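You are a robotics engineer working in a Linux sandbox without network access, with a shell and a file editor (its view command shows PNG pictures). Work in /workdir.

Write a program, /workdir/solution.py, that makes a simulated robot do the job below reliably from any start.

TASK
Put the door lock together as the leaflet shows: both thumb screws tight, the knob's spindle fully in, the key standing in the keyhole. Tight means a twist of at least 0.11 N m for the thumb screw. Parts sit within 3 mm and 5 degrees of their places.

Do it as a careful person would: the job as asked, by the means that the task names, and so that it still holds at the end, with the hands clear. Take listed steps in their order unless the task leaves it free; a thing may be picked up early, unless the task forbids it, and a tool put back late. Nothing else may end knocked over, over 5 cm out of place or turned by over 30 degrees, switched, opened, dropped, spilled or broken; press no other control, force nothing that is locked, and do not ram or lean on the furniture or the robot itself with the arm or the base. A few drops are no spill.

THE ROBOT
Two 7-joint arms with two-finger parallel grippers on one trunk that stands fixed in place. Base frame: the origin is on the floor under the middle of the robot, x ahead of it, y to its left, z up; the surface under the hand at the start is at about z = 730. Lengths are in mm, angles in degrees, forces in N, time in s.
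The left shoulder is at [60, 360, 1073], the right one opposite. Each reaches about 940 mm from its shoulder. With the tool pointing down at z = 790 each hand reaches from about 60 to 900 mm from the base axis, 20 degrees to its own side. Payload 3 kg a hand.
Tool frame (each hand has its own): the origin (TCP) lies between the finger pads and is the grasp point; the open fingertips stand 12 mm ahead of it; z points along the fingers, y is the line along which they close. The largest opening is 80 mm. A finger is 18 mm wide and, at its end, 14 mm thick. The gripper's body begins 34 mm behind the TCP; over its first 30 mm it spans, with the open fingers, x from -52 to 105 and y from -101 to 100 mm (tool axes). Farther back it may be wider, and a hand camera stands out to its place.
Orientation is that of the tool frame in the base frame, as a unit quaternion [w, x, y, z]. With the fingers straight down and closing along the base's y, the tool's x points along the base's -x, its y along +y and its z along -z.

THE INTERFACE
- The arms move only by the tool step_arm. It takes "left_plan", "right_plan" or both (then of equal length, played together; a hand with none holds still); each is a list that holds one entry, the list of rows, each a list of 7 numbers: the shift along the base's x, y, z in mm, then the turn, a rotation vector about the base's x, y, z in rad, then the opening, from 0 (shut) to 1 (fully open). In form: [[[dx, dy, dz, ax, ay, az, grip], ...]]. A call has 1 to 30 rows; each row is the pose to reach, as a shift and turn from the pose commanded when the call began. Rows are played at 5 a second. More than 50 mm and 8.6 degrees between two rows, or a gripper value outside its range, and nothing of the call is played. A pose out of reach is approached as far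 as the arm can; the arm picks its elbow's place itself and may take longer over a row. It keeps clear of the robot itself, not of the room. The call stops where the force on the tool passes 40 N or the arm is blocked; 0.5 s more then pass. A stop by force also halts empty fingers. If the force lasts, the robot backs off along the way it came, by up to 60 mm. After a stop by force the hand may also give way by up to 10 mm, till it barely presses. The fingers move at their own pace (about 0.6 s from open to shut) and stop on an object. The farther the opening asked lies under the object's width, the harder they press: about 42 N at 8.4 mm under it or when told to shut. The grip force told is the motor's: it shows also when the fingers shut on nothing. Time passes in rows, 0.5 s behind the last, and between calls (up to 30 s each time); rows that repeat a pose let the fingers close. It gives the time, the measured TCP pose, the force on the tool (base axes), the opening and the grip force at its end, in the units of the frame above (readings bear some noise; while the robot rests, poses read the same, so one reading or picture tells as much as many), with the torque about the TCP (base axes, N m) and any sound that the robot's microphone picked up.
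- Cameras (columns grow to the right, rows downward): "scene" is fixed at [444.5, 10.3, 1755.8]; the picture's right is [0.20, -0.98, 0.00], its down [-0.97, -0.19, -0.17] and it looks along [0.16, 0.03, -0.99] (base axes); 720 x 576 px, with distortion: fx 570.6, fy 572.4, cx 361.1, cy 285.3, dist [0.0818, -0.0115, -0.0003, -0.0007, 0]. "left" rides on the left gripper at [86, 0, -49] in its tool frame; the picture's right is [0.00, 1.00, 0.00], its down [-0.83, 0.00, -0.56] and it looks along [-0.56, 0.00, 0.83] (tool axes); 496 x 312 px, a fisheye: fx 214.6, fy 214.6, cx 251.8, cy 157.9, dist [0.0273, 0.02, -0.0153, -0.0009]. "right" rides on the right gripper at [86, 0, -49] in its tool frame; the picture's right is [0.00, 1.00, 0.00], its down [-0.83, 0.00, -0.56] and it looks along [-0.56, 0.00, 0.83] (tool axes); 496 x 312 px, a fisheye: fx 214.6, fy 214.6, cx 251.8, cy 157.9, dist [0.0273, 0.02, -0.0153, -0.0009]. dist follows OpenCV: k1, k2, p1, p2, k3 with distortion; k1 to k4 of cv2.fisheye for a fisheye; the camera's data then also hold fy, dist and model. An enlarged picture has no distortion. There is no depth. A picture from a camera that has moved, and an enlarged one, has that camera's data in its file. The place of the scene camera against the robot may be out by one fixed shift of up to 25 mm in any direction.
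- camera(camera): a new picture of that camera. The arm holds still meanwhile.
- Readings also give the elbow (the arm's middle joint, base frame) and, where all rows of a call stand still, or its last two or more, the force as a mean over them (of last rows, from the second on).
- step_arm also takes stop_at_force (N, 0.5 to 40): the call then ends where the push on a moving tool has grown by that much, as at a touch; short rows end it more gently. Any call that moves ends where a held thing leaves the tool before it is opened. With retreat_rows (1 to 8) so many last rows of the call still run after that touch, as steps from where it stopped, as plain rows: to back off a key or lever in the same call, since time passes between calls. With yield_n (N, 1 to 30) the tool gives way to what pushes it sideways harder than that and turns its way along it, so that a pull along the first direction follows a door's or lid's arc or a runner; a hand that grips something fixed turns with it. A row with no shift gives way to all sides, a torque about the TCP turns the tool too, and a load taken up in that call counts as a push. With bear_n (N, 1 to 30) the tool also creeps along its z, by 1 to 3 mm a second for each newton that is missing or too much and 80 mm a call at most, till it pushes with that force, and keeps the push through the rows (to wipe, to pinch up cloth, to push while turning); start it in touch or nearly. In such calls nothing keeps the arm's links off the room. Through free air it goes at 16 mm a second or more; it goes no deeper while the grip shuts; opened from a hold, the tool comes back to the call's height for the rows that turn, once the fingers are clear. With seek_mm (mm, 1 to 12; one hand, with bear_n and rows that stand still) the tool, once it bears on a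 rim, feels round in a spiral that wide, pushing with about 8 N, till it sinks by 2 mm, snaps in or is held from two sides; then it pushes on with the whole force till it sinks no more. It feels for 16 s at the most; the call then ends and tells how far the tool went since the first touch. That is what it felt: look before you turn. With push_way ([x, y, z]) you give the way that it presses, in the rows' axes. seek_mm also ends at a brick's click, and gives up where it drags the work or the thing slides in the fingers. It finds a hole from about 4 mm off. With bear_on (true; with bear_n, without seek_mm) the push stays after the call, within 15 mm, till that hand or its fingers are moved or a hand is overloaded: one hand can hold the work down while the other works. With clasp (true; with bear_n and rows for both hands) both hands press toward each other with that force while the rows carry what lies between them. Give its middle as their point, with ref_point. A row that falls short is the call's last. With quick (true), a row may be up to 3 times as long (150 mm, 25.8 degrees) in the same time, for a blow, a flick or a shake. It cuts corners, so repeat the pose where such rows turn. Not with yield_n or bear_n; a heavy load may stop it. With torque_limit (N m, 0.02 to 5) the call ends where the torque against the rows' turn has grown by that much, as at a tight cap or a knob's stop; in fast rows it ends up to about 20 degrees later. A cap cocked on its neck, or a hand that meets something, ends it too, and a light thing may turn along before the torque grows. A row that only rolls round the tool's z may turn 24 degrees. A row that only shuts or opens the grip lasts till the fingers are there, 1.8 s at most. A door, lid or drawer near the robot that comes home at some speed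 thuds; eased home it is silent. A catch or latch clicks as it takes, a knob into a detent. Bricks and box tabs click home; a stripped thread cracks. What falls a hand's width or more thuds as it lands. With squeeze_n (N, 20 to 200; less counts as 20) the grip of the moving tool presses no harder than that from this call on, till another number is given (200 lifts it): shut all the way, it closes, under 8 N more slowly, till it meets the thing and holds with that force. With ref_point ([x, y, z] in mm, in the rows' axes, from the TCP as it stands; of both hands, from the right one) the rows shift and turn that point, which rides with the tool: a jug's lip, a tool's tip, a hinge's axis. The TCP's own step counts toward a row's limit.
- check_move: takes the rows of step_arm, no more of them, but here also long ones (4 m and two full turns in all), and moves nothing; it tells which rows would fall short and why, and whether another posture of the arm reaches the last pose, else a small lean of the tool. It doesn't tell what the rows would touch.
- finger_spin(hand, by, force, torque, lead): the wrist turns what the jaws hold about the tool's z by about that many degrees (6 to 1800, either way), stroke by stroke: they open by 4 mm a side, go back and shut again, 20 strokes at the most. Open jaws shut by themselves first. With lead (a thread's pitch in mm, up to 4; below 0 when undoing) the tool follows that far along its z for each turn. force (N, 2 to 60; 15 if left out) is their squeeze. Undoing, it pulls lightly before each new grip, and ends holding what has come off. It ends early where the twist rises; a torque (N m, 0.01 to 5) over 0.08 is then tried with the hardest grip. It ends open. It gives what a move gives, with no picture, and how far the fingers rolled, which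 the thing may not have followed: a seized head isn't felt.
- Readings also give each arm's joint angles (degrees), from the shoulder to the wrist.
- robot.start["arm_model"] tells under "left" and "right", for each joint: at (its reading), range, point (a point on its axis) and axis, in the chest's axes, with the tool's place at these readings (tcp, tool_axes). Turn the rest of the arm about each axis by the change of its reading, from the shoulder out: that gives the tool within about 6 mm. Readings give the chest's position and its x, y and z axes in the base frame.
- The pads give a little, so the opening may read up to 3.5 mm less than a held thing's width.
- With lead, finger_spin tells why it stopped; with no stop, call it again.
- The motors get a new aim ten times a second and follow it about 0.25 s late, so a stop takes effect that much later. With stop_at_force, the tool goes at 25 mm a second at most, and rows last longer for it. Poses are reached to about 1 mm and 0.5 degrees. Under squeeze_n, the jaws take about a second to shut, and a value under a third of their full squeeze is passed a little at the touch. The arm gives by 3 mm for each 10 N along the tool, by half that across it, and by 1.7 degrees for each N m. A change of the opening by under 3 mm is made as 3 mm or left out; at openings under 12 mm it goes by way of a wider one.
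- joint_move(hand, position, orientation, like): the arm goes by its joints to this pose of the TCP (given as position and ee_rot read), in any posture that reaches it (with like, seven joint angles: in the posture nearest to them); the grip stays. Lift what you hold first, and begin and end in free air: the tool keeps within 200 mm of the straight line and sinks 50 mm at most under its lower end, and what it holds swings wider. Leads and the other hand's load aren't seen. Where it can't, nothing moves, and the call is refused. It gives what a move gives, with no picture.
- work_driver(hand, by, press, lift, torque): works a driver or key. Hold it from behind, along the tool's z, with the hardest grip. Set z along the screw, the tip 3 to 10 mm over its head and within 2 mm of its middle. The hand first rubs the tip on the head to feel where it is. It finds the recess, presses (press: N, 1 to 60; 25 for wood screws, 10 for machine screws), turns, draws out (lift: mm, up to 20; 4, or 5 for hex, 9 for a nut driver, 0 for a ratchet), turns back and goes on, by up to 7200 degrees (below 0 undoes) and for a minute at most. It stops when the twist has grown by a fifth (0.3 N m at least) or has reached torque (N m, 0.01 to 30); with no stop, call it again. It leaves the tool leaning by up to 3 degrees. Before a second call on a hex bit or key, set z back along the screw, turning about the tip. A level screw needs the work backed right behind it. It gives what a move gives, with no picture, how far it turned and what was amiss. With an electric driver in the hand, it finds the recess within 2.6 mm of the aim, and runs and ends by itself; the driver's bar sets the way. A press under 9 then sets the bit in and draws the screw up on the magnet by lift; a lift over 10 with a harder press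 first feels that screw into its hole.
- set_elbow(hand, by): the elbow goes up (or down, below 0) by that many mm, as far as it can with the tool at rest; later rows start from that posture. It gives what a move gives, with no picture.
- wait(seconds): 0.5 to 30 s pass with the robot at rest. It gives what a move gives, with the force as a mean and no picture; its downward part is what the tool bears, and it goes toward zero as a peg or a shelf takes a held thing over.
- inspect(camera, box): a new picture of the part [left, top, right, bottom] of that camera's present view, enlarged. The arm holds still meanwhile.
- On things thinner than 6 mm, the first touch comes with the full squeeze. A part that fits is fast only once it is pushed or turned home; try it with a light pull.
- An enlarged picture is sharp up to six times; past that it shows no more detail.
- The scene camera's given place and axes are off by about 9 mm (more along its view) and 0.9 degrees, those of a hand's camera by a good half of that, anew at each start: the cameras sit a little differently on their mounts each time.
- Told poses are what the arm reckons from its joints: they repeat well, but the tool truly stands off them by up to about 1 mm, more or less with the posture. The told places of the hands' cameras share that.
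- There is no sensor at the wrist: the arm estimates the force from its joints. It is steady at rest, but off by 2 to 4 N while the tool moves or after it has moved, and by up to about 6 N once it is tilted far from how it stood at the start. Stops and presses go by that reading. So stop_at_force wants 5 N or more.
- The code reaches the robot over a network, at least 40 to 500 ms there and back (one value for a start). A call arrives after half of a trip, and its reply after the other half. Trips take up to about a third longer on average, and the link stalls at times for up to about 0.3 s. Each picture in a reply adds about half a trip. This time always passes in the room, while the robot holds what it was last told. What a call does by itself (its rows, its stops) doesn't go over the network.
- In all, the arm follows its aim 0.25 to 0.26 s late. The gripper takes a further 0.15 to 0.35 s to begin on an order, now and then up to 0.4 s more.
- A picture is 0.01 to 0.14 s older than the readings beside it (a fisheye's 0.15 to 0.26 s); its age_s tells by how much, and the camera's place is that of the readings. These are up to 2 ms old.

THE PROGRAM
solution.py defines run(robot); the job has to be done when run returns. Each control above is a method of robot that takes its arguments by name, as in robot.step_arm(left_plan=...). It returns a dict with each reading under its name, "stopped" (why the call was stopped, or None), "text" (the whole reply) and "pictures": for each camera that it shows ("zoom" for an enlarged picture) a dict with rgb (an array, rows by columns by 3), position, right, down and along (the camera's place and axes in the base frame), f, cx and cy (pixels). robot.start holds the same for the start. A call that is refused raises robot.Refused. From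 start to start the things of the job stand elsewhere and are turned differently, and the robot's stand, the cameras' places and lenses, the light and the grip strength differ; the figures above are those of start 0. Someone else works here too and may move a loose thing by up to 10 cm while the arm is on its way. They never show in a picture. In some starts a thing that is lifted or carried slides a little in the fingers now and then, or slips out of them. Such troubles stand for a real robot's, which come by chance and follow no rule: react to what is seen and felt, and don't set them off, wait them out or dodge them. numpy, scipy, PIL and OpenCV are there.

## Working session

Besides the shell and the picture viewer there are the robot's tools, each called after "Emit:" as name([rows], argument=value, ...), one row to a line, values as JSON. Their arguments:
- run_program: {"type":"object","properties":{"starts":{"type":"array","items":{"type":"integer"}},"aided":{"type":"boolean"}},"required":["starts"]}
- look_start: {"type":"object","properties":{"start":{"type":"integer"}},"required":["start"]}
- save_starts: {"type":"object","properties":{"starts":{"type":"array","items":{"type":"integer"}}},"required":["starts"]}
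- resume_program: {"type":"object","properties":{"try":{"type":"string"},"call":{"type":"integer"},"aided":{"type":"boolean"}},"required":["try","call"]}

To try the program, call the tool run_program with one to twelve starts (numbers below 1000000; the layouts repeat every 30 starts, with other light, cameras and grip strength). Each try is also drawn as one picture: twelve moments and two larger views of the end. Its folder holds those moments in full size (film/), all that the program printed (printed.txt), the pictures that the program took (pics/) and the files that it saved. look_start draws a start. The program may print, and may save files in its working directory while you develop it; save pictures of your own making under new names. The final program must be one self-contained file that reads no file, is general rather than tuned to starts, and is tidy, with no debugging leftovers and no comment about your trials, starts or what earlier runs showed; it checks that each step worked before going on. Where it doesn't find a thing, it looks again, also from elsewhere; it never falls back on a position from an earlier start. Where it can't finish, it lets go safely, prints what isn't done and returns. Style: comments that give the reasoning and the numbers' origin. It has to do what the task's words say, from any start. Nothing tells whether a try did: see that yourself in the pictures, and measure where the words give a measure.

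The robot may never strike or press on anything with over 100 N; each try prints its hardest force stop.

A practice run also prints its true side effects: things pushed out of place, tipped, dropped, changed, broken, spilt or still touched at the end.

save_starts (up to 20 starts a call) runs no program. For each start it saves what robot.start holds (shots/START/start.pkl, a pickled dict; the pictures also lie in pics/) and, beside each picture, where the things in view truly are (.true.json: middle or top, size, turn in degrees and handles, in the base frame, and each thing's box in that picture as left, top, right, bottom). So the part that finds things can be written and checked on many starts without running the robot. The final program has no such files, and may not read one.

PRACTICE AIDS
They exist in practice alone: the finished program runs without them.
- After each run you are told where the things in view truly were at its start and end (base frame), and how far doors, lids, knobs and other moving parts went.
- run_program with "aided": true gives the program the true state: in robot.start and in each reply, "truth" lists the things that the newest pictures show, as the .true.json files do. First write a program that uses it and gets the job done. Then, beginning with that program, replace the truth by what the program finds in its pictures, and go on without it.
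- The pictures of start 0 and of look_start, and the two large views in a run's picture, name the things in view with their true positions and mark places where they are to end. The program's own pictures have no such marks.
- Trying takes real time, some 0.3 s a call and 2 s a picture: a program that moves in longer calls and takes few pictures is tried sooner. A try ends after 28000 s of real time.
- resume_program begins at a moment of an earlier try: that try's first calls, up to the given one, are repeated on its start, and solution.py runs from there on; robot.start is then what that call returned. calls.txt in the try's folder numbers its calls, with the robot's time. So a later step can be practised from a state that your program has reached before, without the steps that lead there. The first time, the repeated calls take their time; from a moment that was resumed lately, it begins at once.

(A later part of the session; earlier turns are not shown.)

Emit:
run_program(starts=[175,200,201,202,203,204,205,206])

```text
start 175: the program ran to its end; ended at 1129 s after 717 calls; force stops 0; side effects: none; picture: runs/042_start175/film.png
truly, at the start (base frame, mm): lock case middle [679.0, 146.0, 742.0], turned -85.0 degrees; dead bolt middle [728.0, 326.0, 737.0], turned -95.0 degrees; latch bolt middle [772.0, 135.0, 737.0], turned -90.0 degrees; square-holed follower middle [577.0, 37.0, 739.0], turned 154.0 degrees; latch spring middle [851.0, 269.0, 737.0], turned -143.0 degrees; lock lever middle [839.0, 467.0, 751.0], turned -10.0 degrees; lock lever middle [829.0, 413.0, 751.0], turned -10.0 degrees; lock lever middle [819.0, 359.0, 751.0], turned -10.0 degrees; lock cover middle [749.0, -155.0, 750.0], turned -98.0 degrees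; door knob middle [845.0, 86.0, 767.0], turned -101.0 degrees; iron key middle [632.0, -148.0, 774.0], turned -89.0 degrees; thumb screw middle [630.0, -58.0, 767.0], turned -89.0 degrees; thumb screw middle [631.0, -103.0, 767.0], turned -89.0 degrees; screw holder middle [631.0, -133.0, 748.0], turned -89.0 degrees; lever holder middle [832.0, 412.0, 740.0], turned -100.0 degrees; cover holder middle [754.0, -72.0, 739.0], turned -86.0 degrees
truly, at the end (base frame, mm): lock case middle [623.0, 119.0, 742.0], turned -59.0 degrees; dead bolt middle [625.0, 87.0, 740.0], turned -59.0 degrees; latch bolt middle [658.0, 122.0, 740.0], turned -59.0 degrees; square-holed follower middle [621.0, 161.0, 742.0], turned -59.0 degrees; latch spring middle [648.0, 111.0, 740.0], turned -58.0 degrees; lock lever middle [616.0, 105.0, 743.0], turned -59.0 degrees; lock lever middle [616.0, 105.0, 740.0], turned -59.0 degrees; lock lever middle [616.0, 105.0, 737.0], turned -58.0 degrees; lock cover middle [623.0, 119.0, 758.0], turned -59.0 degrees; door knob middle [616.0, 157.0, 773.0], turned -149.0 degrees; iron key middle [597.0, 94.0, 771.0], turned -57.0 degrees; thumb screw middle [663.0, 73.0, 754.0], turned -57.0 degrees; thumb screw middle [560.0, 151.0, 754.0], turned -50.0 degrees
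The lock is put together.

start 200: the program ran to its end; ended at 1250 s after 612 calls; force stops 0; side effects: none; picture: runs/042_start200/film.png
truly, at the start (base frame, mm): lock case middle [646.0, 81.0, 742.0], turned -157.0 degrees; dead bolt middle [586.0, 238.0, 737.0], turned 66.0 degrees; latch bolt middle [677.0, 301.0, 737.0], turned -85.0 degrees; square-holed follower middle [619.0, 375.0, 739.0], turned 80.0 degrees; latch spring middle [812.0, -335.0, 737.0], turned 46.0 degrees; lock lever middle [785.0, 339.0, 751.0], turned 2.0 degrees; lock lever middle [786.0, 284.0, 751.0], turned 2.0 degrees; lock lever middle [788.0, 229.0, 751.0], turned 2.0 degrees; lock cover middle [810.0, -116.0, 750.0], turned -97.0 degrees; door knob middle [670.0, -90.0, 767.0], turned 163.0 degrees; iron key middle [635.0, -255.0, 774.0], turned -90.0 degrees; thumb screw middle [635.0, -165.0, 767.0], turned -90.0 degrees; thumb screw middle [635.0, -210.0, 767.0], turned -90.0 degrees; screw holder middle [635.0, -240.0, 748.0], turned -90.0 degrees; cover holder middle [771.0, -188.0, 739.0], turned -99.0 degrees; lever holder middle [790.0, 284.0, 740.0], turned -88.0 degrees
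truly, at the end (base frame, mm): lock case middle [647.0, 72.0, 742.0], turned 122.0 degrees; dead bolt middle [644.0, 104.0, 740.0], turned 122.0 degrees; latch bolt middle [611.0, 68.0, 740.0], turned 123.0 degrees; square-holed follower middle [650.0, 30.0, 742.0], turned 123.0 degrees; latch spring middle [622.0, 78.0, 740.0], turned 123.0 degrees; lock lever middle [653.0, 86.0, 737.0], turned 122.0 degrees; lock lever middle [653.0, 85.0, 740.0], turned 123.0 degrees; lock lever middle [653.0, 85.0, 743.0], turned 123.0 degrees; lock cover middle [647.0, 71.0, 758.0], turned 123.0 degrees; door knob middle [654.0, 34.0, 773.0], turned -58.0 degrees; iron key middle [672.0, 97.0, 771.0], turned 122.0 degrees; thumb screw middle [606.0, 117.0, 754.0], turned -178.0 degrees; thumb screw middle [710.0, 41.0, 754.0], turned 125.0 degrees; screw holder middle [635.0, -240.0, 748.0], turned -90.0 degrees
The lock is put together.

start 201: the program ran to its end; ended at 1245 s after 611 calls; force stops 0; side effects: none; picture: runs/042_start201/film.png
truly, at the start (base frame, mm): lock case middle [677.0, 34.0, 742.0], turned -5.0 degrees; dead bolt middle [657.0, 343.0, 737.0], turned -72.0 degrees; latch bolt middle [807.0, 30.0, 737.0], turned -92.0 degrees; square-holed follower middle [869.0, 259.0, 739.0], turned -3.0 degrees; latch spring middle [557.0, -276.0, 737.0], turned -164.0 degrees; lock lever middle [764.0, 332.0, 751.0], turned 4.0 degrees; lock lever middle [768.0, 277.0, 751.0], turned 4.0 degrees; lock lever middle [772.0, 223.0, 751.0], turned 4.0 degrees; lock cover middle [796.0, -292.0, 748.0], turned 2.0 degrees; door knob middle [806.0, -416.0, 767.0], turned 172.0 degrees; iron key middle [649.0, -285.0, 774.0], turned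 -98.0 degrees; thumb screw middle [662.0, -196.0, 767.0], turned -98.0 degrees; thumb screw middle [656.0, -240.0, 767.0], turned -98.0 degrees; screw holder middle [651.0, -270.0, 748.0], turned -98.0 degrees; cover holder middle [771.0, -213.0, 739.0], turned -84.0 degrees; lever holder middle [772.0, 278.0, 740.0], turned -86.0 degrees
truly, at the end (base frame, mm): lock case middle [672.0, 29.0, 742.0], turned 122.0 degrees; dead bolt middle [670.0, 61.0, 740.0], turned 122.0 degrees; latch bolt middle [637.0, 25.0, 740.0], turned 122.0 degrees; square-holed follower middle [675.0, -13.0, 742.0], turned 122.0 degrees; latch spring middle [648.0, 36.0, 740.0], turned 121.0 degrees; lock lever middle [679.0, 42.0, 737.0], turned 122.0 degrees; lock lever middle [679.0, 43.0, 740.0], turned 121.0 degrees; lock lever middle [679.0, 42.0, 743.0], turned 122.0 degrees; lock cover middle [673.0, 29.0, 758.0], turned 122.0 degrees; door knob middle [679.0, -9.0, 773.0], turned 122.0 degrees; iron key middle [696.0, 53.0, 771.0], turned 121.0 degrees; thumb screw middle [632.0, 74.0, 754.0], turned 120.0 degrees; thumb screw middle [735.0, -3.0, 754.0], turned 127.0 degrees; screw holder middle [651.0, -270.0, 748.0], turned -98.0 degrees
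Trying again: the knob is not where it was.
The lock is put together.

start 202: the program ran to its end; ended at 1135 s after 697 calls; force stops 0; side effects: none; picture: runs/042_start202/film.png
truly, at the start (base frame, mm): lock case middle [716.0, -83.0, 742.0], turned -69.0 degrees; dead bolt middle [579.0, -27.0, 737.0], turned -81.0 degrees; latch bolt middle [631.0, 124.0, 737.0], turned -31.0 degrees; square-holed follower middle [570.0, -128.0, 739.0], turned -150.0 degrees; latch spring middle [851.0, -248.0, 737.0], turned -64.0 degrees; lock lever middle [783.0, 224.0, 751.0], turned -5.0 degrees; lock lever middle [779.0, 170.0, 751.0], turned -5.0 degrees; lock lever middle [774.0, 115.0, 751.0], turned -5.0 degrees; lock cover middle [779.0, -333.0, 755.0], turned 163.0 degrees; door knob middle [547.0, -311.0, 767.0], turned -161.0 degrees; iron key middle [637.0, -376.0, 774.0], turned -88.0 degrees; thumb screw middle [634.0, -286.0, 767.0], turned -88.0 degrees; thumb screw middle [636.0, -331.0, 767.0], turned -88.0 degrees; lever holder middle [782.0, 169.0, 740.0], turned -95.0 degrees; screw holder middle [637.0, -361.0, 748.0], turned -88.0 degrees; cover holder middle [767.0, -291.0, 739.0], turned -94.0 degrees
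truly, at the end (base frame, mm): lock case middle [674.0, -46.0, 742.0], turned -150.0 degrees; dead bolt middle [642.0, -47.0, 740.0], turned -150.0 degrees; latch bolt middle [676.0, -81.0, 740.0], turned -150.0 degrees; square-holed follower middle [716.0, -45.0, 742.0], turned -149.0 degrees; latch spring middle [666.0, -70.0, 740.0], turned -150.0 degrees; lock lever middle [661.0, -39.0, 737.0], turned -149.0 degrees; lock lever middle [660.0, -38.0, 740.0], turned -150.0 degrees; lock lever middle [660.0, -38.0, 743.0], turned -150.0 degrees; lock cover middle [674.0, -45.0, 758.0], turned -150.0 degrees; door knob middle [713.0, -41.0, 773.0], turned 31.0 degrees; iron key middle [651.0, -22.0, 771.0], turned -149.0 degrees; thumb screw middle [628.0, -85.0, 754.0], turned -152.0 degrees; thumb screw middle [707.0, 16.0, 754.0], turned -148.0 degrees; screw holder middle [636.0, -361.0, 748.0], turned -88.0 degrees
Trying again: the dead bolt is not where it was.
The lock is put together.

start 203: the program ran to its end; ended at 1068 s after 621 calls; force stops 0; side effects: none; picture: runs/042_start203/film.png
truly, at the start (base frame, mm): lock case middle [731.0, 77.0, 742.0], turned 87.0 degrees; dead bolt middle [784.0, 471.0, 737.0], turned -42.0 degrees; latch bolt middle [571.0, 285.0, 737.0], turned -121.0 degrees; square-holed follower middle [611.0, -79.0, 739.0], turned -165.0 degrees; latch spring middle [573.0, 10.0, 737.0], turned -13.0 degrees; lock lever middle [780.0, 363.0, 751.0], turned 5.0 degrees; lock lever middle [786.0, 308.0, 751.0], turned 5.0 degrees; lock lever middle [791.0, 254.0, 751.0], turned 5.0 degrees; lock cover middle [782.0, -153.0, 751.0], turned 71.0 degrees; door knob middle [555.0, -228.0,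 767.0], turned 94.0 degrees; iron key middle [636.0, -251.0, 774.0], turned -85.0 degrees; thumb screw middle [628.0, -161.0, 767.0], turned -85.0 degrees; thumb screw middle [632.0, -206.0, 767.0], turned -85.0 degrees; screw holder middle [635.0, -236.0, 748.0], turned -85.0 degrees; lever holder middle [789.0, 309.0, 740.0], turned -85.0 degrees; cover holder middle [747.0, -88.0, 739.0], turned -78.0 degrees
truly, at the end (base frame, mm): lock case middle [646.0, 76.0, 742.0], turned -60.0 degrees; dead bolt middle [647.0, 44.0, 740.0], turned -60.0 degrees; latch bolt middle [682.0, 77.0, 740.0], turned -60.0 degrees; square-holed follower middle [645.0, 117.0, 742.0], turned -60.0 degrees; latch spring middle [670.0, 67.0, 740.0], turned -60.0 degrees; lock lever middle [639.0, 62.0, 737.0], turned -60.0 degrees; lock lever middle [639.0, 62.0, 740.0], turned -60.0 degrees; lock lever middle [639.0, 62.0, 743.0], turned -60.0 degrees; lock cover middle [646.0, 76.0, 758.0], turned -61.0 degrees; door knob middle [641.0, 114.0, 773.0], turned 29.0 degrees; iron key middle [621.0, 52.0, 771.0], turned -61.0 degrees; thumb screw middle [685.0, 29.0, 754.0], turned -71.0 degrees; thumb screw middle [584.0, 109.0, 754.0], turned -61.0 degrees; screw holder middle [635.0, -236.0, 748.0], turned -85.0 degrees
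The lock is put together.

start 204: the program ran to its end; ended at 1346 s after 704 calls; force stops 0; side effects: none; picture: runs/042_start204/film.png
truly, at the start (base frame, mm): lock case middle [748.0, 30.0, 742.0], turned -58.0 degrees; dead bolt middle [608.0, 302.0, 737.0], turned -81.0 degrees; latch bolt middle [682.0, 274.0, 737.0], turned -97.0 degrees; square-holed follower middle [555.0, -195.0, 739.0], turned 159.0 degrees; latch spring middle [872.0, -325.0, 737.0], turned -132.0 degrees; lock lever middle [774.0, 378.0, 751.0], turned 11.0 degrees; lock lever middle [784.0, 324.0, 751.0], turned 11.0 degrees; lock lever middle [794.0, 270.0, 751.0], turned 11.0 degrees; lock cover middle [790.0, -193.0, 755.0], turned -87.0 degrees; door knob middle [711.0, -409.0, 746.0], turned 90.0 degrees; iron key middle [646.0, -290.0, 774.0], turned -85.0 degrees; thumb screw middle [638.0, -201.0, 767.0], turned -85.0 degrees; thumb screw middle [642.0, -246.0, 767.0], turned -85.0 degrees; screw holder middle [645.0, -275.0, 748.0], turned -85.0 degrees; cover holder middle [771.0, -196.0, 739.0], turned -87.0 degrees; lever holder middle [787.0, 324.0, 740.0], turned -79.0 degrees
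truly, at the end (base frame, mm): lock case middle [683.0, 15.0, 742.0], turned -121.0 degrees; dead bolt middle [656.0, -2.0, 740.0], turned -121.0 degrees; latch bolt middle [703.0, -15.0, 740.0], turned -121.0 degrees; square-holed follower middle [720.0, 35.0, 742.0], turned -121.0 degrees; latch spring middle [689.0, -10.0, 740.0], turned -121.0 degrees; lock lever middle [668.0, 14.0, 737.0], turned -121.0 degrees; lock lever middle [669.0, 14.0, 743.0], turned -121.0 degrees; lock lever middle [669.0, 14.0, 740.0], turned -121.0 degrees; lock cover middle [684.0, 15.0, 758.0], turned -121.0 degrees; door knob middle [716.0, 37.0, 773.0], turned 149.0 degrees; iron key middle [651.0, 25.0, 771.0], turned -121.0 degrees; thumb screw middle [662.0, -42.0, 754.0], turned -57.0 degrees; thumb screw middle [683.0, 85.0, 754.0], turned -60.0 degrees; screw holder middle [645.0, -275.0, 748.0], turned -85.0 degrees
Trying again: the left hand did not get where it was sent (stopped in row 7 (left hand): the held thing left the tool; the commanded pose is now the measured one).
Trying again: the follower is not where it was.
The lock is put together.

start 205: the program ran to its end; ended at 1124 s after 671 calls; force stops 0; side effects: none; picture: runs/042_start205/film.png
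truly, at the start (base frame, mm): lock case middle [679.0, 146.0, 742.0], turned -85.0 degrees; dead bolt middle [728.0, 326.0, 737.0], turned -95.0 degrees; latch bolt middle [772.0, 135.0, 737.0], turned -90.0 degrees; square-holed follower middle [577.0, 37.0, 739.0], turned 154.0 degrees; latch spring middle [851.0, 269.0, 737.0], turned -143.0 degrees; lock lever middle [839.0, 467.0, 751.0], turned -10.0 degrees; lock lever middle [829.0, 413.0, 751.0], turned -10.0 degrees; lock lever middle [819.0, 359.0, 751.0], turned -10.0 degrees; lock cover middle [749.0, -155.0, 750.0], turned -98.0 degrees; door knob middle [845.0, 86.0, 767.0], turned -101.0 degrees; iron key middle [632.0, -148.0, 774.0], turned -89.0 degrees; thumb screw middle [630.0, -58.0, 767.0], turned -89.0 degrees; thumb screw middle [631.0, -103.0, 767.0], turned -89.0 degrees; screw holder middle [631.0, -133.0, 748.0], turned -89.0 degrees; cover holder middle [754.0, -72.0, 739.0], turned -86.0 degrees
truly, at the end (base frame, mm): lock case middle [623.0, 122.0, 742.0], turned -60.0 degrees; dead bolt middle [625.0, 90.0, 740.0], turned -61.0 degrees; latch bolt middle [659.0, 124.0, 740.0], turned -60.0 degrees; square-holed follower middle [623.0, 164.0, 742.0], turned -61.0 degrees; latch spring middle [647.0, 114.0, 740.0], turned -61.0 degrees; lock lever middle [616.0, 108.0, 743.0], turned -60.0 degrees; lock lever middle [616.0, 109.0, 740.0], turned -59.0 degrees; lock lever middle [616.0, 109.0, 737.0], turned -59.0 degrees; lock cover middle [623.0, 122.0, 758.0], turned -61.0 degrees; door knob middle [618.0, 161.0, 773.0], turned -152.0 degrees; iron key middle [597.0, 98.0, 771.0], turned -60.0 degrees; thumb screw middle [662.0, 75.0, 754.0], turned -59.0 degrees; thumb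 screw middle [561.0, 156.0, 754.0], turned -62.0 degrees
Trying again: the robot refused a move (it found no way there; nothing moved).
The lock is put together.

start 206: the program ran to its end; ended at 1416 s after 800 calls; force stops 0; side effects: none; picture: runs/042_start206/film.png
truly, at the start (base frame, mm): lock case middle [799.0, 59.0, 742.0], turned -7.0 degrees; dead bolt middle [640.0, 243.0, 737.0], turned -26.0 degrees; latch bolt middle [715.0, 423.0, 737.0], turned -158.0 degrees; square-holed follower middle [536.0, 181.0, 739.0], turned 101.0 degrees; latch spring middle [599.0, -357.0, 737.0], turned 51.0 degrees; lock lever middle [815.0, 297.0, 751.0], turned -7.0 degrees; lock lever middle [808.0, 242.0, 751.0], turned -7.0 degrees; lock lever middle [801.0, 188.0, 751.0], turned -7.0 degrees; lock cover middle [633.0, 31.0, 737.0], turned 102.0 degrees; door knob middle [709.0, -378.0, 767.0], turned -153.0 degrees; iron key middle [618.0, -206.0, 774.0], turned -86.0 degrees; thumb screw middle [611.0, -117.0, 767.0], turned -86.0 degrees; thumb screw middle [614.0, -161.0, 767.0], turned -86.0 degrees; screw holder middle [617.0, -191.0, 748.0], turned -86.0 degrees; cover holder middle [770.0, -170.0, 739.0], turned -90.0 degrees; lever holder middle [811.0, 242.0, 740.0], turned -97.0 degrees
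truly, at the end (base frame, mm): lock case middle [671.0, 45.0, 742.0], turned -90.0 degrees; dead bolt middle [656.0, 16.0, 740.0], turned -89.0 degrees; latch bolt middle [703.0, 29.0, 740.0], turned -90.0 degrees; square-holed follower middle [691.0, 81.0, 742.0], turned -89.0 degrees; latch spring middle [688.0, 26.0, 740.0], turned -88.0 degrees; lock lever middle [659.0, 36.0, 737.0], turned -89.0 degrees; lock lever middle [659.0, 36.0, 740.0], turned -89.0 degrees; lock lever middle [658.0, 36.0, 743.0], turned -90.0 degrees; lock cover middle [671.0, 44.0, 758.0], turned -89.0 degrees; door knob middle [686.0, 80.0, 773.0], turned -178.0 degrees; iron key middle [638.0, 36.0, 771.0], turned -89.0 degrees; thumb screw middle [682.0, -15.0, 754.0], turned -78.0 degrees; thumb screw middle [634.0, 104.0, 754.0], turned -91.0 degrees
Trying again: the fingers closed to 0.0 mm, not on the cover.
The lock is put together.
```

```bash
cd /workdir; for n in 205 206; do echo == $n; grep -v '  fit' runs/042_start$n/log.txt | grep -B8 -A12 TROUBLE | cut -c1-260; done; cat dev/p4_arm.py
```

```text
== 205
[508s c410]   held [11.64 12.31 43.8  -0.11 -0.06  0.  ] None
[511s c416]   held [12.07 11.83 28.   -0.12 -0.17 -0.01] None
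[517s c422]   held [12.59 11.91  5.39 -0.14 -0.1  -0.54] None
[523s c434] seated spring [ 0.23 -0.17  0.12  0.06  0.07  1.04]
[523s c434] review range(3, 7)
[537s c445] ## checkpoint 7 call 445
[537s c445] == cover right cost 0.0 at [ 749. -157.  749.] tilt 8 grasp [-36.05  15.05  18.3 ] [  -0.    0.    0. -113.] 34.2 0 wind 11
[547s c446] unwind left 271
[547s c446] TROUBLE the robot refused a move (it found no way there; nothing moved)
[547s c446] find again case [625.01 121.35 742.08]
[559s c451] found again case [625.05 121.57 742.33] tilt 0
[559s c451] find again cover [ 749.11 -156.52  748.64]
[565s c452] unwind left 270
[570s c453] unwound 3
[584s c460] examined cover [ 749.11 -156.52  748.64] -> [ 749.17 -156.03  748.72] tilt 9 s 0.77
[584s c460] found again cover [ 749.17 -156.03  748.72] tilt 9
[584s c460] == cover right cost 0.0 at [ 749. -156.  749.] tilt 9 grasp [-36.05  15.05  18.3 ] [  -0.    0.    0. -113.] 34.2 0 wind 26
[611s c480] insert cover
[617s c486]   held [ 0.62 -0.65 43.41  0.28 -0.07 -0.22] None
[623s c496]   held [-0.67  0.17 28.58 -0.12  0.12  0.16] None
[630s c507]   held [ 0.   -0.   20.24  0.07 -0.05  0.11] None
== 206
[66s c45] calibrated right [ 2.14 -0.8  13.64 -0.45 -0.17 -0.24] [797.53  59.11 728.24] -7.0 True
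[87s c53] calibrated left [ 2.07  3.94 -1.74  0.23  0.03 -0.36] [798.22  59.26 730.34] -7.0 True
[132s c72] found [('leaflet', [1036.0, 35.0, 862.0], 9), ('case', [798.0, 59.0, 742.0], -7), ('cover', [632.0, 31.0, 736.0], 101), ('screw holder', [616.0, -192.0, 747.0], -85), ('thumb screw', [610.0, -117.0, 766.0], -85), ('thumb screw', [613.0, -162.0, 766.
[190s c102] examined knob [ 708.   -378.    766.09] -> [ 704.87 -376.43  766.09] tilt 9 s 0.49
[215s c109] examined knob [ 940.   -118.    781.34] -> [ 965.43 -119.74  752.57] tilt 90 s 0.32
[240s c116] examined knob [934.   -80.   781.34] -> [955.76 -73.78 774.09] tilt 134 s 0.26
[240s c116] == cover right cost 5.5 at [632.  31. 736.] tilt 0 grasp [-36.05  15.05  18.3 ] [  -0.    0.    0. -113.] 31.2 0.5 wind 7
[263s c130] TROUBLE the fingers closed to 0.0 mm, not on the cover
[267s c132] find again case [798.23  59.26 742.46]
[301s c146] examined case [798.23  59.26 742.46] -> [798.25  59.09 742.55] tilt 0 s 0.78
[301s c146] found again case [798.25  59.09 742.55] tilt 0
[301s c146] find again cover [632.82  31.8  735.18]
[316s c153] examined cover [632.82  31.8  735.18] -> [632.82  31.8  735.18] tilt 0 s 0.0
[355s c172] examined cover [638.82  93.8  736.19] -> [638.19  94.65 735.49] tilt 0 s 0.67
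[355s c172] found again cover [638.19  94.65 735.49] tilt 0
[378s c183] unwind left 60
[380s c184] unwound 6
[417s c202] examined knob [ 708.   -378.    766.09] -> [ 706.78 -379.65  765.69] tilt 9 s 0.52
[442s c209] examined knob [936.   -86.   781.34] -> [959.63 -83.48 751.78] tilt 92 s 0.29
[467s c216] examined knob [ 942.   -120.    781.34] -> [ 942.   -120.    781.34] tilt 71 s 0.0
# ----------------------------------------------------------------------------
# The arms.
# ----------------------------------------------------------------------------

DOWN = pose(pitch=180)  # fingers down, the camera on the robot's side
OPEN, TIP = 80.0, 12.0  # the widest opening; how far the fingertips stand ahead of the TCP
# The finger at +y as its own camera sees it, from the pad's face: pad, tip and shank.
FINGER = [loft([(rect(-8.85, 8.85, 0, 9.5), -5.05), (rect(-7.9, 7.9, 0, 9.75), 10.95)]),
          loft([(rect(-8.85, 8.85, 9.5, 14.45), -5.05), (rect(-7.9, 7.9, 9.75, 14.65), 10.95)]),
          loft([(rect(-10.8, 10.8, 17.2, 25.1), -22.1), (rect(-8.35, 8.35, 7.05, 15.85), -5.05)])]
# What a finger hides, with a millimetre to spare.
FINGER_SHADE = Shape(grey=[loft([(rect(-12, 12, 10, 27), -40), (rect(-12, 12, 10, 27), -22),
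                                 (rect(-10, 10, 4, 17), -6.2)]), box(-9.7, 9.7, -0.3, 15.5, -6.2, 11.8)])
PALM_SOLID = box(-15, 15, -100, 100, -45, -34.1)
PALM = Shape(grey=[PALM_SOLID])


def cloud(spacing, *levels):
    """Points throughout the solid through these (x0, x1, y0, y1, z) levels."""
    points = []
    for a, b in zip(levels, levels[1:]):
        for x0, x1, y0, y1, z in np.linspace(a, b, int(abs(a[4] - b[4]) / spacing / 2) + 2):
            x, y = np.meshgrid(*(np.linspace(lo, hi, int((hi - lo) / spacing) + 2) for lo, hi in ((x0, x1), (y0, y1))))
            points.append(np.c_[x.ravel(), y.ravel(), np.full(x.size, z)])
    return np.vstack(points)


# For keeping clear of things: a finger, and the palm, plug, camera and wrist behind it.
FINGER_POINTS = cloud(2.4, (-9, 9, 0, 14.6, TIP), (-9, 9, 0, 15.9, -5), (-11, 11, 12, 26, -22))
HAND_POINTS = np.vstack([cloud(9, (-16, 16, -104, 104, -34), (-32, 32, -104, 104, -70), (-32, 32, -104, 104, -100)),
                         cloud(9, (-54, -30, -22, 22, -42), (-54, -30, -22, 22, -88)),
                         cloud(9, (73, 116, -18, 18, -47), (30, 116, -18, 18, -88)),
                         cloud(18, (-50, 50, -50, 50, -100), (-70, 70, -70, 70, -170), (-70, 70, -70, 70, -260))])
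# The underside of the wrist's joint, about its middle.
WRIST_POINTS = cloud(16, (-32, 32, -32, 32, -54), (-64, 64, -64, 64, -25))


class Trouble(Exception):
    """A step did not go as planned."""


class Stuck(Exception):
    """The job cannot go on."""


def hand_at(point, heading, lean=0.0):
    """Fingers down at that point, turned to heading; a lean about the closing line lifts the camera's side."""
    return pose(*point, heading, 180 + lean)


def raised(T, by):
    return pose(z=by) @ T


def finger_poses(width):
    return pose(y=width / 2), pose(yaw=180) @ pose(y=width / 2)


def finger_points(width):
    return np.vstack([apply(T, FINGER_POINTS) for T in finger_poses(width)])


def lean_and_heading(T):
    """A tool's orientation as a turn about the vertical followed by the shortest tilt (a rotation vector)."""
    axis = np.cross([0, 0, -1], T[:3, 2])
    tilt = axis / (norm(axis) + 1e-12) * (180 - tilt_of(T))
    return tilt, yaw_of(nudge(np.r_[0, 0, 0, -tilt]) @ T @ DOWN)


class Arm:
    """One arm with its hand and camera, and what it holds."""

    def __init__(self, robot, name):
        self.robot, self.name, self.side = robot, name, 1 if name == "left" else -1
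        self.lens = robot.start["pictures"][name]
        model = robot.start["arm_model"][name]
        self.shoulder = np.add(robot.start["chest position"], model["point"][0])
        self.roll_middle = -self.side * abs(np.mean(model["range"][6]))
        self.mounting = np.eye(4)  # the camera's true place against the told one
        self.wood = None  # the table's colour in this camera
        self.bias = np.zeros(3)  # from the told TCP to the one that the pictures tell, which is steadier
        self.opening = OPEN  # as asked; width is what the fingers read
        self.load, self.hold = None, None  # the thing in the fingers, and its pose in the tool frame
        self.gripped, self.votes = 0.0, 0  # the width at which they took it; what pictures say of a spindle's yaw
        self.read(robot.start)
        self.first_posture = self.angles

    def read(self, reply):
        w, x, y, z = reply[self.name + "_ee_rot"]
        self.T = pose(*(reply[self.name + "_position"] + self.bias))
        self.T[:3, :3] = Rotation.from_quat([x, y, z, w]).as_matrix()
        self.width = reply[self.name + "_grip_width"]
        self.angles = [float(angle) for angle in reply[self.name + "_joint angles"]]
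        self.reply = reply
        if self.load:
            self.load.T = self.T @ self.hold

    def call(self, control, **arguments):
        try:
            self.read(getattr(self.robot, control)(**arguments))
        except self.robot.Refused as refusal:
            raise Trouble(f"the robot refused a move ({refusal})") from None

    def grab(self, thing, hold):
        self.load, self.hold, self.gripped, self.votes = thing, hold, self.width, 0

    def holds(self):
        """Empty fingers go on to shut."""
        return self.load is not None and self.width > max(0.15, self.gripped - 6)

    def winding(self):
        """With the upper arm upright, the first and third joints share one axis. Over many moves
        they can turn against each other till one meets its stop, and the hand then falls short."""
        return abs(self.angles[0] - self.angles[2])

    def unwind(self):
        x, y, z, w = Rotation.from_matrix(self.T[:3, :3]).as_quat().tolist()
        self.call("joint_move", hand=self.name, position=self.T[:3, 3].tolist(), orientation=[w, x, y, z],
                  like=self.first_posture[:6] + self.angles[6:])

    def roll(self, T):
        """How far from the middle of its range the last joint stands for that pose."""
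        azimuth = math.degrees(math.atan2(*(T[:3, 3] - self.shoulder)[1::-1]))
        return wrap(lean_and_heading(T)[1] - azimuth - self.roll_middle), azimuth

    def spare(self, T):
        """By how many mm or degrees the pose is within reach. By the arm's model, the wrist lies
        207 mm behind the TCP and 88 mm beside the tool's axis, at most 719 mm from the shoulder."""
        offset = T[:3, 3] - 207 * T[:3, 2] - self.shoulder
        along = offset @ T[:3, 2]
        return min(719 - math.hypot(norm(offset - along * T[:3, 2]) - 88, along), 156 - abs(self.roll(T)[0]))

    def wrist(self, T):
        """Points of the wrist. It lies on the robot's side of the tool's axis, and so hangs low in an outward lean."""
        behind = T[:3, 3] - 207 * T[:3, 2]
        inward = (self.shoulder - behind) * [1, 1, 0]
        inward -= (inward @ T[:3, 2]) * T[:3, 2]
        return WRIST_POINTS + behind + 88 * inward / (norm(inward) + 1e-9)

    def within_reach(self, T):
        """T, drawn toward the shoulder by up to 60 mm if it lies too far out."""
        inward = (self.shoulder - T[:3, 3])[:2]
        options = (pose(*by * inward / norm(inward)) @ T for by in range(0, 61, 2))
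        return next((option for option in options if self.spare(option) > 0), T)

    def outline(self):
        """Points of the hand and of its load, in the tool frame."""
        points = [HAND_POINTS, finger_points(self.width)[::3], finger_points(max(self.width, self.opening))[::3]]
        return np.vstack(points + ([apply(self.hold, self.load.kind.skin)] if self.load else []))

    def between(self, A, B, step=45.0):
        """Poses from A (left out) to B, at most step mm apart, turning the way that the last joint can."""
        (tilt_a, heading), (tilt_b, _) = lean_and_heading(A), lean_and_heading(B)
        turn = sum(self.roll(B)) - sum(self.roll(A))
        # A row may turn 8.6 degrees for its 50 mm; the first and last rows are halves, to ease in and out.
        length = max(norm(B[:3, 3] - A[:3, 3]), 5.6 * (abs(turn) + norm(tilt_b - tilt_a)))
        count = max(1, math.ceil(length / step))
        shares = np.r_[np.arange(0.5, count) / count, 1] if count > 1 else [1]
        return [nudge(np.r_[A[:3, 3] + s * (B[:3, 3] - A[:3, 3]), tilt_a + s * (tilt_b - tilt_a)])
                @ hand_at((0, 0, 0), heading + s * turn) for s in shares]

    def play(self, poses, **options):
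        """Runs through the poses; tells why it stopped early, if it did."""
        origin, poses = self.T, list(poses)
        while poses:
            rows = []
            while poses and len(rows) < 30 and not (rows and norm(rows[-1][3:6]) > 2.8):
                last = poses.pop(0)
                turn = Rotation.from_matrix(last[:3, :3] @ origin[:3, :3].T).as_rotvec()
                rows.append([float(v) for v in (*(last[:3, 3] - origin[:3, 3]), *turn, self.opening / OPEN)])
            self.call("step_arm", **{self.name + "_plan": [rows]}, **options)
            if self.reply["stopped"]:
                return self.reply["stopped"]
            origin = last
        return None

    def line(self, *goals, step=45.0):
        """Poses straight from goal to goal, with a row of rest at each, so that no corner is cut."""
        poses, start = [], self.T
        for goal in goals:
            if gap(start, goal, FINGER_POINTS[::50]) > 0.3:
                poses += self.between(start, goal, step) + [goal]
                start = goal
        return poses

    def go(self, *goals, step=45.0, **options):
        return self.play(self.line(*goals, step=step), **options)

    def follow(self, poses):
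        """As play, where nothing should be in the way."""
        stopped = self.play(poses)
        # Rows count from the commanded pose, and after a touch that lies some millimetres beyond the true one.
        if poses and not stopped and 2.5 < gap(self.T, poses[-1], FINGER_POINTS) < 9:
            stopped = self.go(poses[-1])
        if stopped or (poses and gap(self.T, poses[-1], FINGER_POINTS) > 4):
            raise Trouble(f"the {self.name} hand did not get where it was sent ({stopped})")

    def lower(self, goal, step):
        """Down to goal, stopping at a touch (7 N is just over the reading's error). Tells how far it stayed above."""
        self.go(goal, step=step, stop_at_force=7)
        return self.T[2, 3] - goal[2, 3]

    def reach(self, *goals, step=45.0):
        self.follow(self.line(*goals, step=step))

    def open_to(self, width):
        self.opening = min(width, OPEN)
        self.play([self.T] * 2)

    def window(self, middle, half):
        """An enlarged picture, given by its middle and half its width on the plane 1 ahead of the camera."""
        along = np.linspace(-0.8, 0.8, 5)
        sides = np.array([np.c_[np.full(5, end), along][:, ::order] for end in (-1, 1) for order in (1, -1)])
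        rays = middle + half * sides
        radius = np.linalg.norm(rays, axis=2, keepdims=True) + 1e-9
        angle, lens = np.arctan(radius), self.lens
        bent = angle * (1 + sum(k * angle ** (2 * n + 2) for n, k in enumerate(lens["dist"])))
        uv = rays / radius * bent * [lens["f"], lens["fy"]] + [lens["cx"], lens["cy"]]
        uv = np.clip(uv, 0, lens["rgb"].shape[1::-1])
        # The fisheye bends the square's sides; the box to ask for is the one that lies inside them.
        box = [uv[0, :, 0].max(), uv[1, :, 1].max(), uv[2, :, 0].min(), uv[3, :, 1].min()]
        view = View(self.robot.inspect(camera=self.name, box=[int(round(v)) for v in box])["pictures"]["zoom"], self)
        self.bias += 0.3 * (view.tool[:3, 3] - self.T[:3, 3])
        self.T = view.tool
        view.blockers = [(PALM, self.T), *((FINGER_SHADE, self.T @ T) for T in finger_poses(self.width))]
        if self.load:
            self.load.T = self.T @ self.hold
        return view

    def look(self, points, widest=0.46):
        """Enlarged pictures of these points of the room: as many as it takes to keep them fine.
        Under a half width of 0.19 a picture gets no sharper."""
        local = apply(inv(self.T @ MOUNT @ self.mounting), points)
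        rays = np.clip(local[:, :2] / np.maximum(local[:, 2:], 10), (-1.5, -0.85), (1.5, 0.85))
        low, size = rays.min(0) - 0.03, np.ptp(rays, axis=0) + 0.06
        counts = np.ceil(size / (2 * widest))
        tiles, shares = np.unique((rays - low) // (size / counts), axis=0, return_counts=True)
        middles = low + (tiles[shares > 0.04 * len(rays)] + 0.5) * size / counts
        half = max(*size / counts / 2, 0.19)
        return [self.window(middle, half) for middle in np.clip(middles, (-1.2, -0.7), (1.2, 0.7))]

    def own_view(self, view):
        """The view with the tool frame for its room."""
        own = copy.copy(view)
        own.told, own.blockers = MOUNT, [(shape, inv(view.tool) @ T) for shape, T in view.blockers]
        return own
```

```bash
cd /workdir && cat out/t8c.txt | cut -c1-200 | head -70; for n in 175 200 201 202 203 204 205 206; do grep -E 'screw [0-9]|finger_spin' runs/042_start$n/log.txt | cut -c1-250 | tail -n 9 | grep -E 'torque asked|screw [0-9]' | sed -E 's/\{.*\}//' | cut -c1-170 | tail -n 3; done
```

```text
0 casL0>(648,90) deadL2 levL2 levL2 levL4 latcL4 folL2 sprR5 covR8>(756,-304) covR0 scrL0 scrL0 knoL0 keyR0 [5s]
1 casR0>(672,45) deadL2 levL2 levL2 levL2 latcL4 folR2 sprL3 covR0 scrR0 scrR0 knoL0 keyR0 [3s]
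2 casR0>(660,15) deadL4 levL4 levL7 levL8 latcL4 folR2 sprR9>(758,-18) sprR3 covR0 scrL0 scrR0 knoL0 keyR0 [6s]
3 casL0>(708,0) deadL2 levL2 levL2 levL2 latcL4 folL2 sprL3 covR6 scrL0 scrL0 knoR0 keyR0 [3s]
4 casL0>(636,-30) deadL2 levL2 levL6 levL9 latcL4 folL2 sprL12>(774,40) sprL4 covR0 scrR0 scrR0 knoR0 keyR0 [6s]
5 casL0>(648,-75) deadR2 levL2 levL2 levL4 latcL4 folL7>(754,-20) folR2 sprR5 covR0 scrR0 scrR0 knoR0 keyR0 [4s]
6 casL0>(660,60) deadL6 levL2 levL2 levL2 latcL4 folL2 sprL3 covR8>(816,44) covL0 scrL0 scrL0 knoR0 keyR0 [3s]
7 deadL4 levL2 levL2 levL8 latcL4 folR2 sprL9>(756,10) sprR3 covR0 scrR0 scrR0 knoR0 keyR0 [5s]
8 latcL1>(546,102) casL0>(684,15) deadL2 levL2 levL2 levL2 latcL4 folL2 sprR9>(786,-78) sprR3 covR0 scrL0 scrL0 knoR0 keyR0 [6s]
9 latcL1>(684,212) folL2>(594,-148) casL0>(660,15) deadL4 levL2 levL2 levL2 latcL4 folR2 sprR3 covR0 scrL0 scrR0 knoR0 keyR0 [7s]
10 casL0>(684,0) deadL4 levL2 levL2 levL2 latcL4 folL9>(774,70) folL2 sprR12>(774,-80) sprR3 covR6>(804,-80) covR0 scrR0 scrR0 knoR0 keyR0 [6s]
11 casL0>(648,75) deadL4 levL10 levL8 levL8 latcL6 folL7>(726,-2) folR2 sprR10>(546,-62) sprR3 covR0 scrL0 scrL0 knoR0 keyL0 [17s]
12 casR0>(648,15) deadR2 levL2 levL2 levL6 latcL4>(666,160) latcR4 folL2 sprR3 covR0 scrR0 scrR0 knoR0 keyR0 [4s]
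13 casL0>(636,105) deadL2 levL7 levL6 levL6 latcL4 folL9>(742,88) folL2 sprR3 covR7 scrL0 scrL0 knoR0 keyL0 [10s]
14 casL0>(684,15) deadR6 levL5 levL6 levL6 latcR4 folL2 sprL3 covR0 scrR0 scrR0 knoR0 keyR0 [3s]
15 deadL2>(636,268) casR2>(660,60) deadL4 levL10 levL8 levL8 latcL7>(696,178) latcL4 folL2 sprL3 covR0 scrL0 scrL0 knoR8 keyL0 [18s]
16 casL0>(660,60) deadL15>(696,270) deadL2 levL2 levL2 levL2 latcL4 folL2 sprL3 covR0 scrL0 scrL0 knoR0 keyL0 [4s]
17 casR0>(684,-30) deadL2 levL2 levL2 levL6 latcL4 folL7>(724,130) folL2 sprL3 covR4 scrL0 scrL0 knoR0 keyR0 [12s]
18 casR0>(636,45) deadL6 levL2 levL7 levL7 latcL6>(604,192) latcR4 folL2 sprR3 covR0 scrR0 scrR0 knoL0 keyR0 [16s]
19 covL8>(684,318) sprL2>(774,48) casL0>(636,90) deadL6 levL3 levL4 levL6 latcL5>(774,138) latcL4 folL2 sprL3 covL0 scrL0 scrL0 knoR0 keyR0 [24s]
20 knoR1>(694,-112) casL0>(648,75) deadL4 levL2 levL2 levL2 latcL4>(634,248) latcR4 folL2 sprR3 covR10>(754,-352) covR0 scrL0 scrR0 knoR0 keyR0 [9s]
21 casR0>(672,30) deadL6 levL2 levL2 levL2 latcR17>(786,130) latcL4 folL8>(786,130) folL2 sprR3 covR2 scrR0 scrR0 knoR0 keyR0 [9s]
22 deadL3>(608,220) casL0>(672,-45) deadL2 levL2 levL2 levL2 latcL4 folL2 sprR8>(758,-140) sprR3 covR0 scrR0 scrR0 knoR0 keyR0 [14s]
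23 casR1>(648,75) deadL2 levL2 levL2 levL2 latcL4 folL2 sprL3 covR0 scrL0 scrR0 knoL0 keyR0 [5s]
24 casL0>(684,15) deadL2 levL2 levL2 levL2 latcL4 folL2 sprR9>(758,-80) sprR3 covR0 scrR0 scrR0 knoR6 keyR0 [9s]
25 casL0>(624,120) deadL2 levL2 levL4 levL6 latcL12>(786,140) latcL4 folL2 sprL8>(756,200) sprL3 covR0 scrL0 scrL0 knoL4 keyL0 [8s]
26 covR4>(818,-344) casL2>(672,45) deadL2 levL2 levL2 levL2 latcL4 folR2 sprR5 covR0 scrL0 scrL0 knoR0 keyR0 [6s]
27 covR13>(866,-376) deadR12>(776,44) deadR2 levL2 levL2 levL2 latcL4>(686,164) latcR4 folL2 sprL17>(746,44) sprL3 covR5 scrR0 scrR0 knoR0 keyR0 [7s]
28 casL0>(636,120) deadL2 levL2 levL2 levL2 latcL4 folL9>(756,140) folL2 sprL3 covR5 scrL0 scrL0 knoL0 keyL0 [5s]
29 folL1>(544,8) casL0>(672,45) deadL2 levL2 levL2 levL2 latcL4 folL2 sprL3 covR2 scrL0 scrR0 knoR0 keyR0 [5s]
[751s c587] screw 18.96 [622.14 119.78] -60.5
[908s c592]   ! finger_spin  fingers rolled: 322.0 | strokes: 5 | stopped: the twist at the wrist rose to the torque asked for
[910s c599] screw 14.34 [618.27 119.85] -59.2
[973s c548] screw 19.13 [648.52  73.45] 123.8
[1146s c553]   ! finger_spin  fingers rolled: 366.0 | strokes: 6 | stopped: the twist at the wrist rose to the torque asked for
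[1148s c556] screw 14.34 [646.7   72.07] 122.8
[850s c492] screw 19.1 [673.15  29.72] 122.0
[1019s c497]   ! finger_spin  fingers rolled: 369.0 | strokes: 6 | stopped: the twist at the wrist rose to the torque asked for
[1021s c500] screw 14.3 [672.35  28.62] 121.5
[1039s c632] screw 14.43 [673.68 -45.89] -149.9
[1057s c634]   ! finger_spin  fingers rolled: 56.0 | strokes: 2 | stopped: the twist at the wrist rose to the torque asked for
[1059s c640] screw 14.34 [673.75 -45.98] -149.9
[808s c553] screw 19.01 [645.86  75.27] -60.7
[979s c558]   ! finger_spin  fingers rolled: 345.0 | strokes: 6 | stopped: the twist at the wrist rose to the torque asked for
[981s c564] screw 14.23 [645.27  76.02] -60.4
[1078s c625] screw 18.96 [684.24  14.57] -120.5
[1252s c630]   ! finger_spin  fingers rolled: 370.0 | strokes: 6 | stopped: the twist at the wrist rose to the torque asked for
[1254s c637] screw 14.38 [684.9   14.54] -120.8
[881s c607] screw 19.01 [624.01 121.35] -61.0
[1047s c611]   ! finger_spin  fingers rolled: 374.0 | strokes: 6 | stopped: the twist at the wrist rose to the torque asked for
[1049s c614] screw 14.35 [622.49 121.8 ] -60.9
[1316s c727] screw 14.26 [670.03  44.34] -89.9
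[1337s c730]   ! finger_spin  fingers rolled: 84.0 | strokes: 3 | stopped: the twist at the wrist rose to the torque asked for
[1339s c736] screw 14.53 [670.21  44.57] -90.1
```

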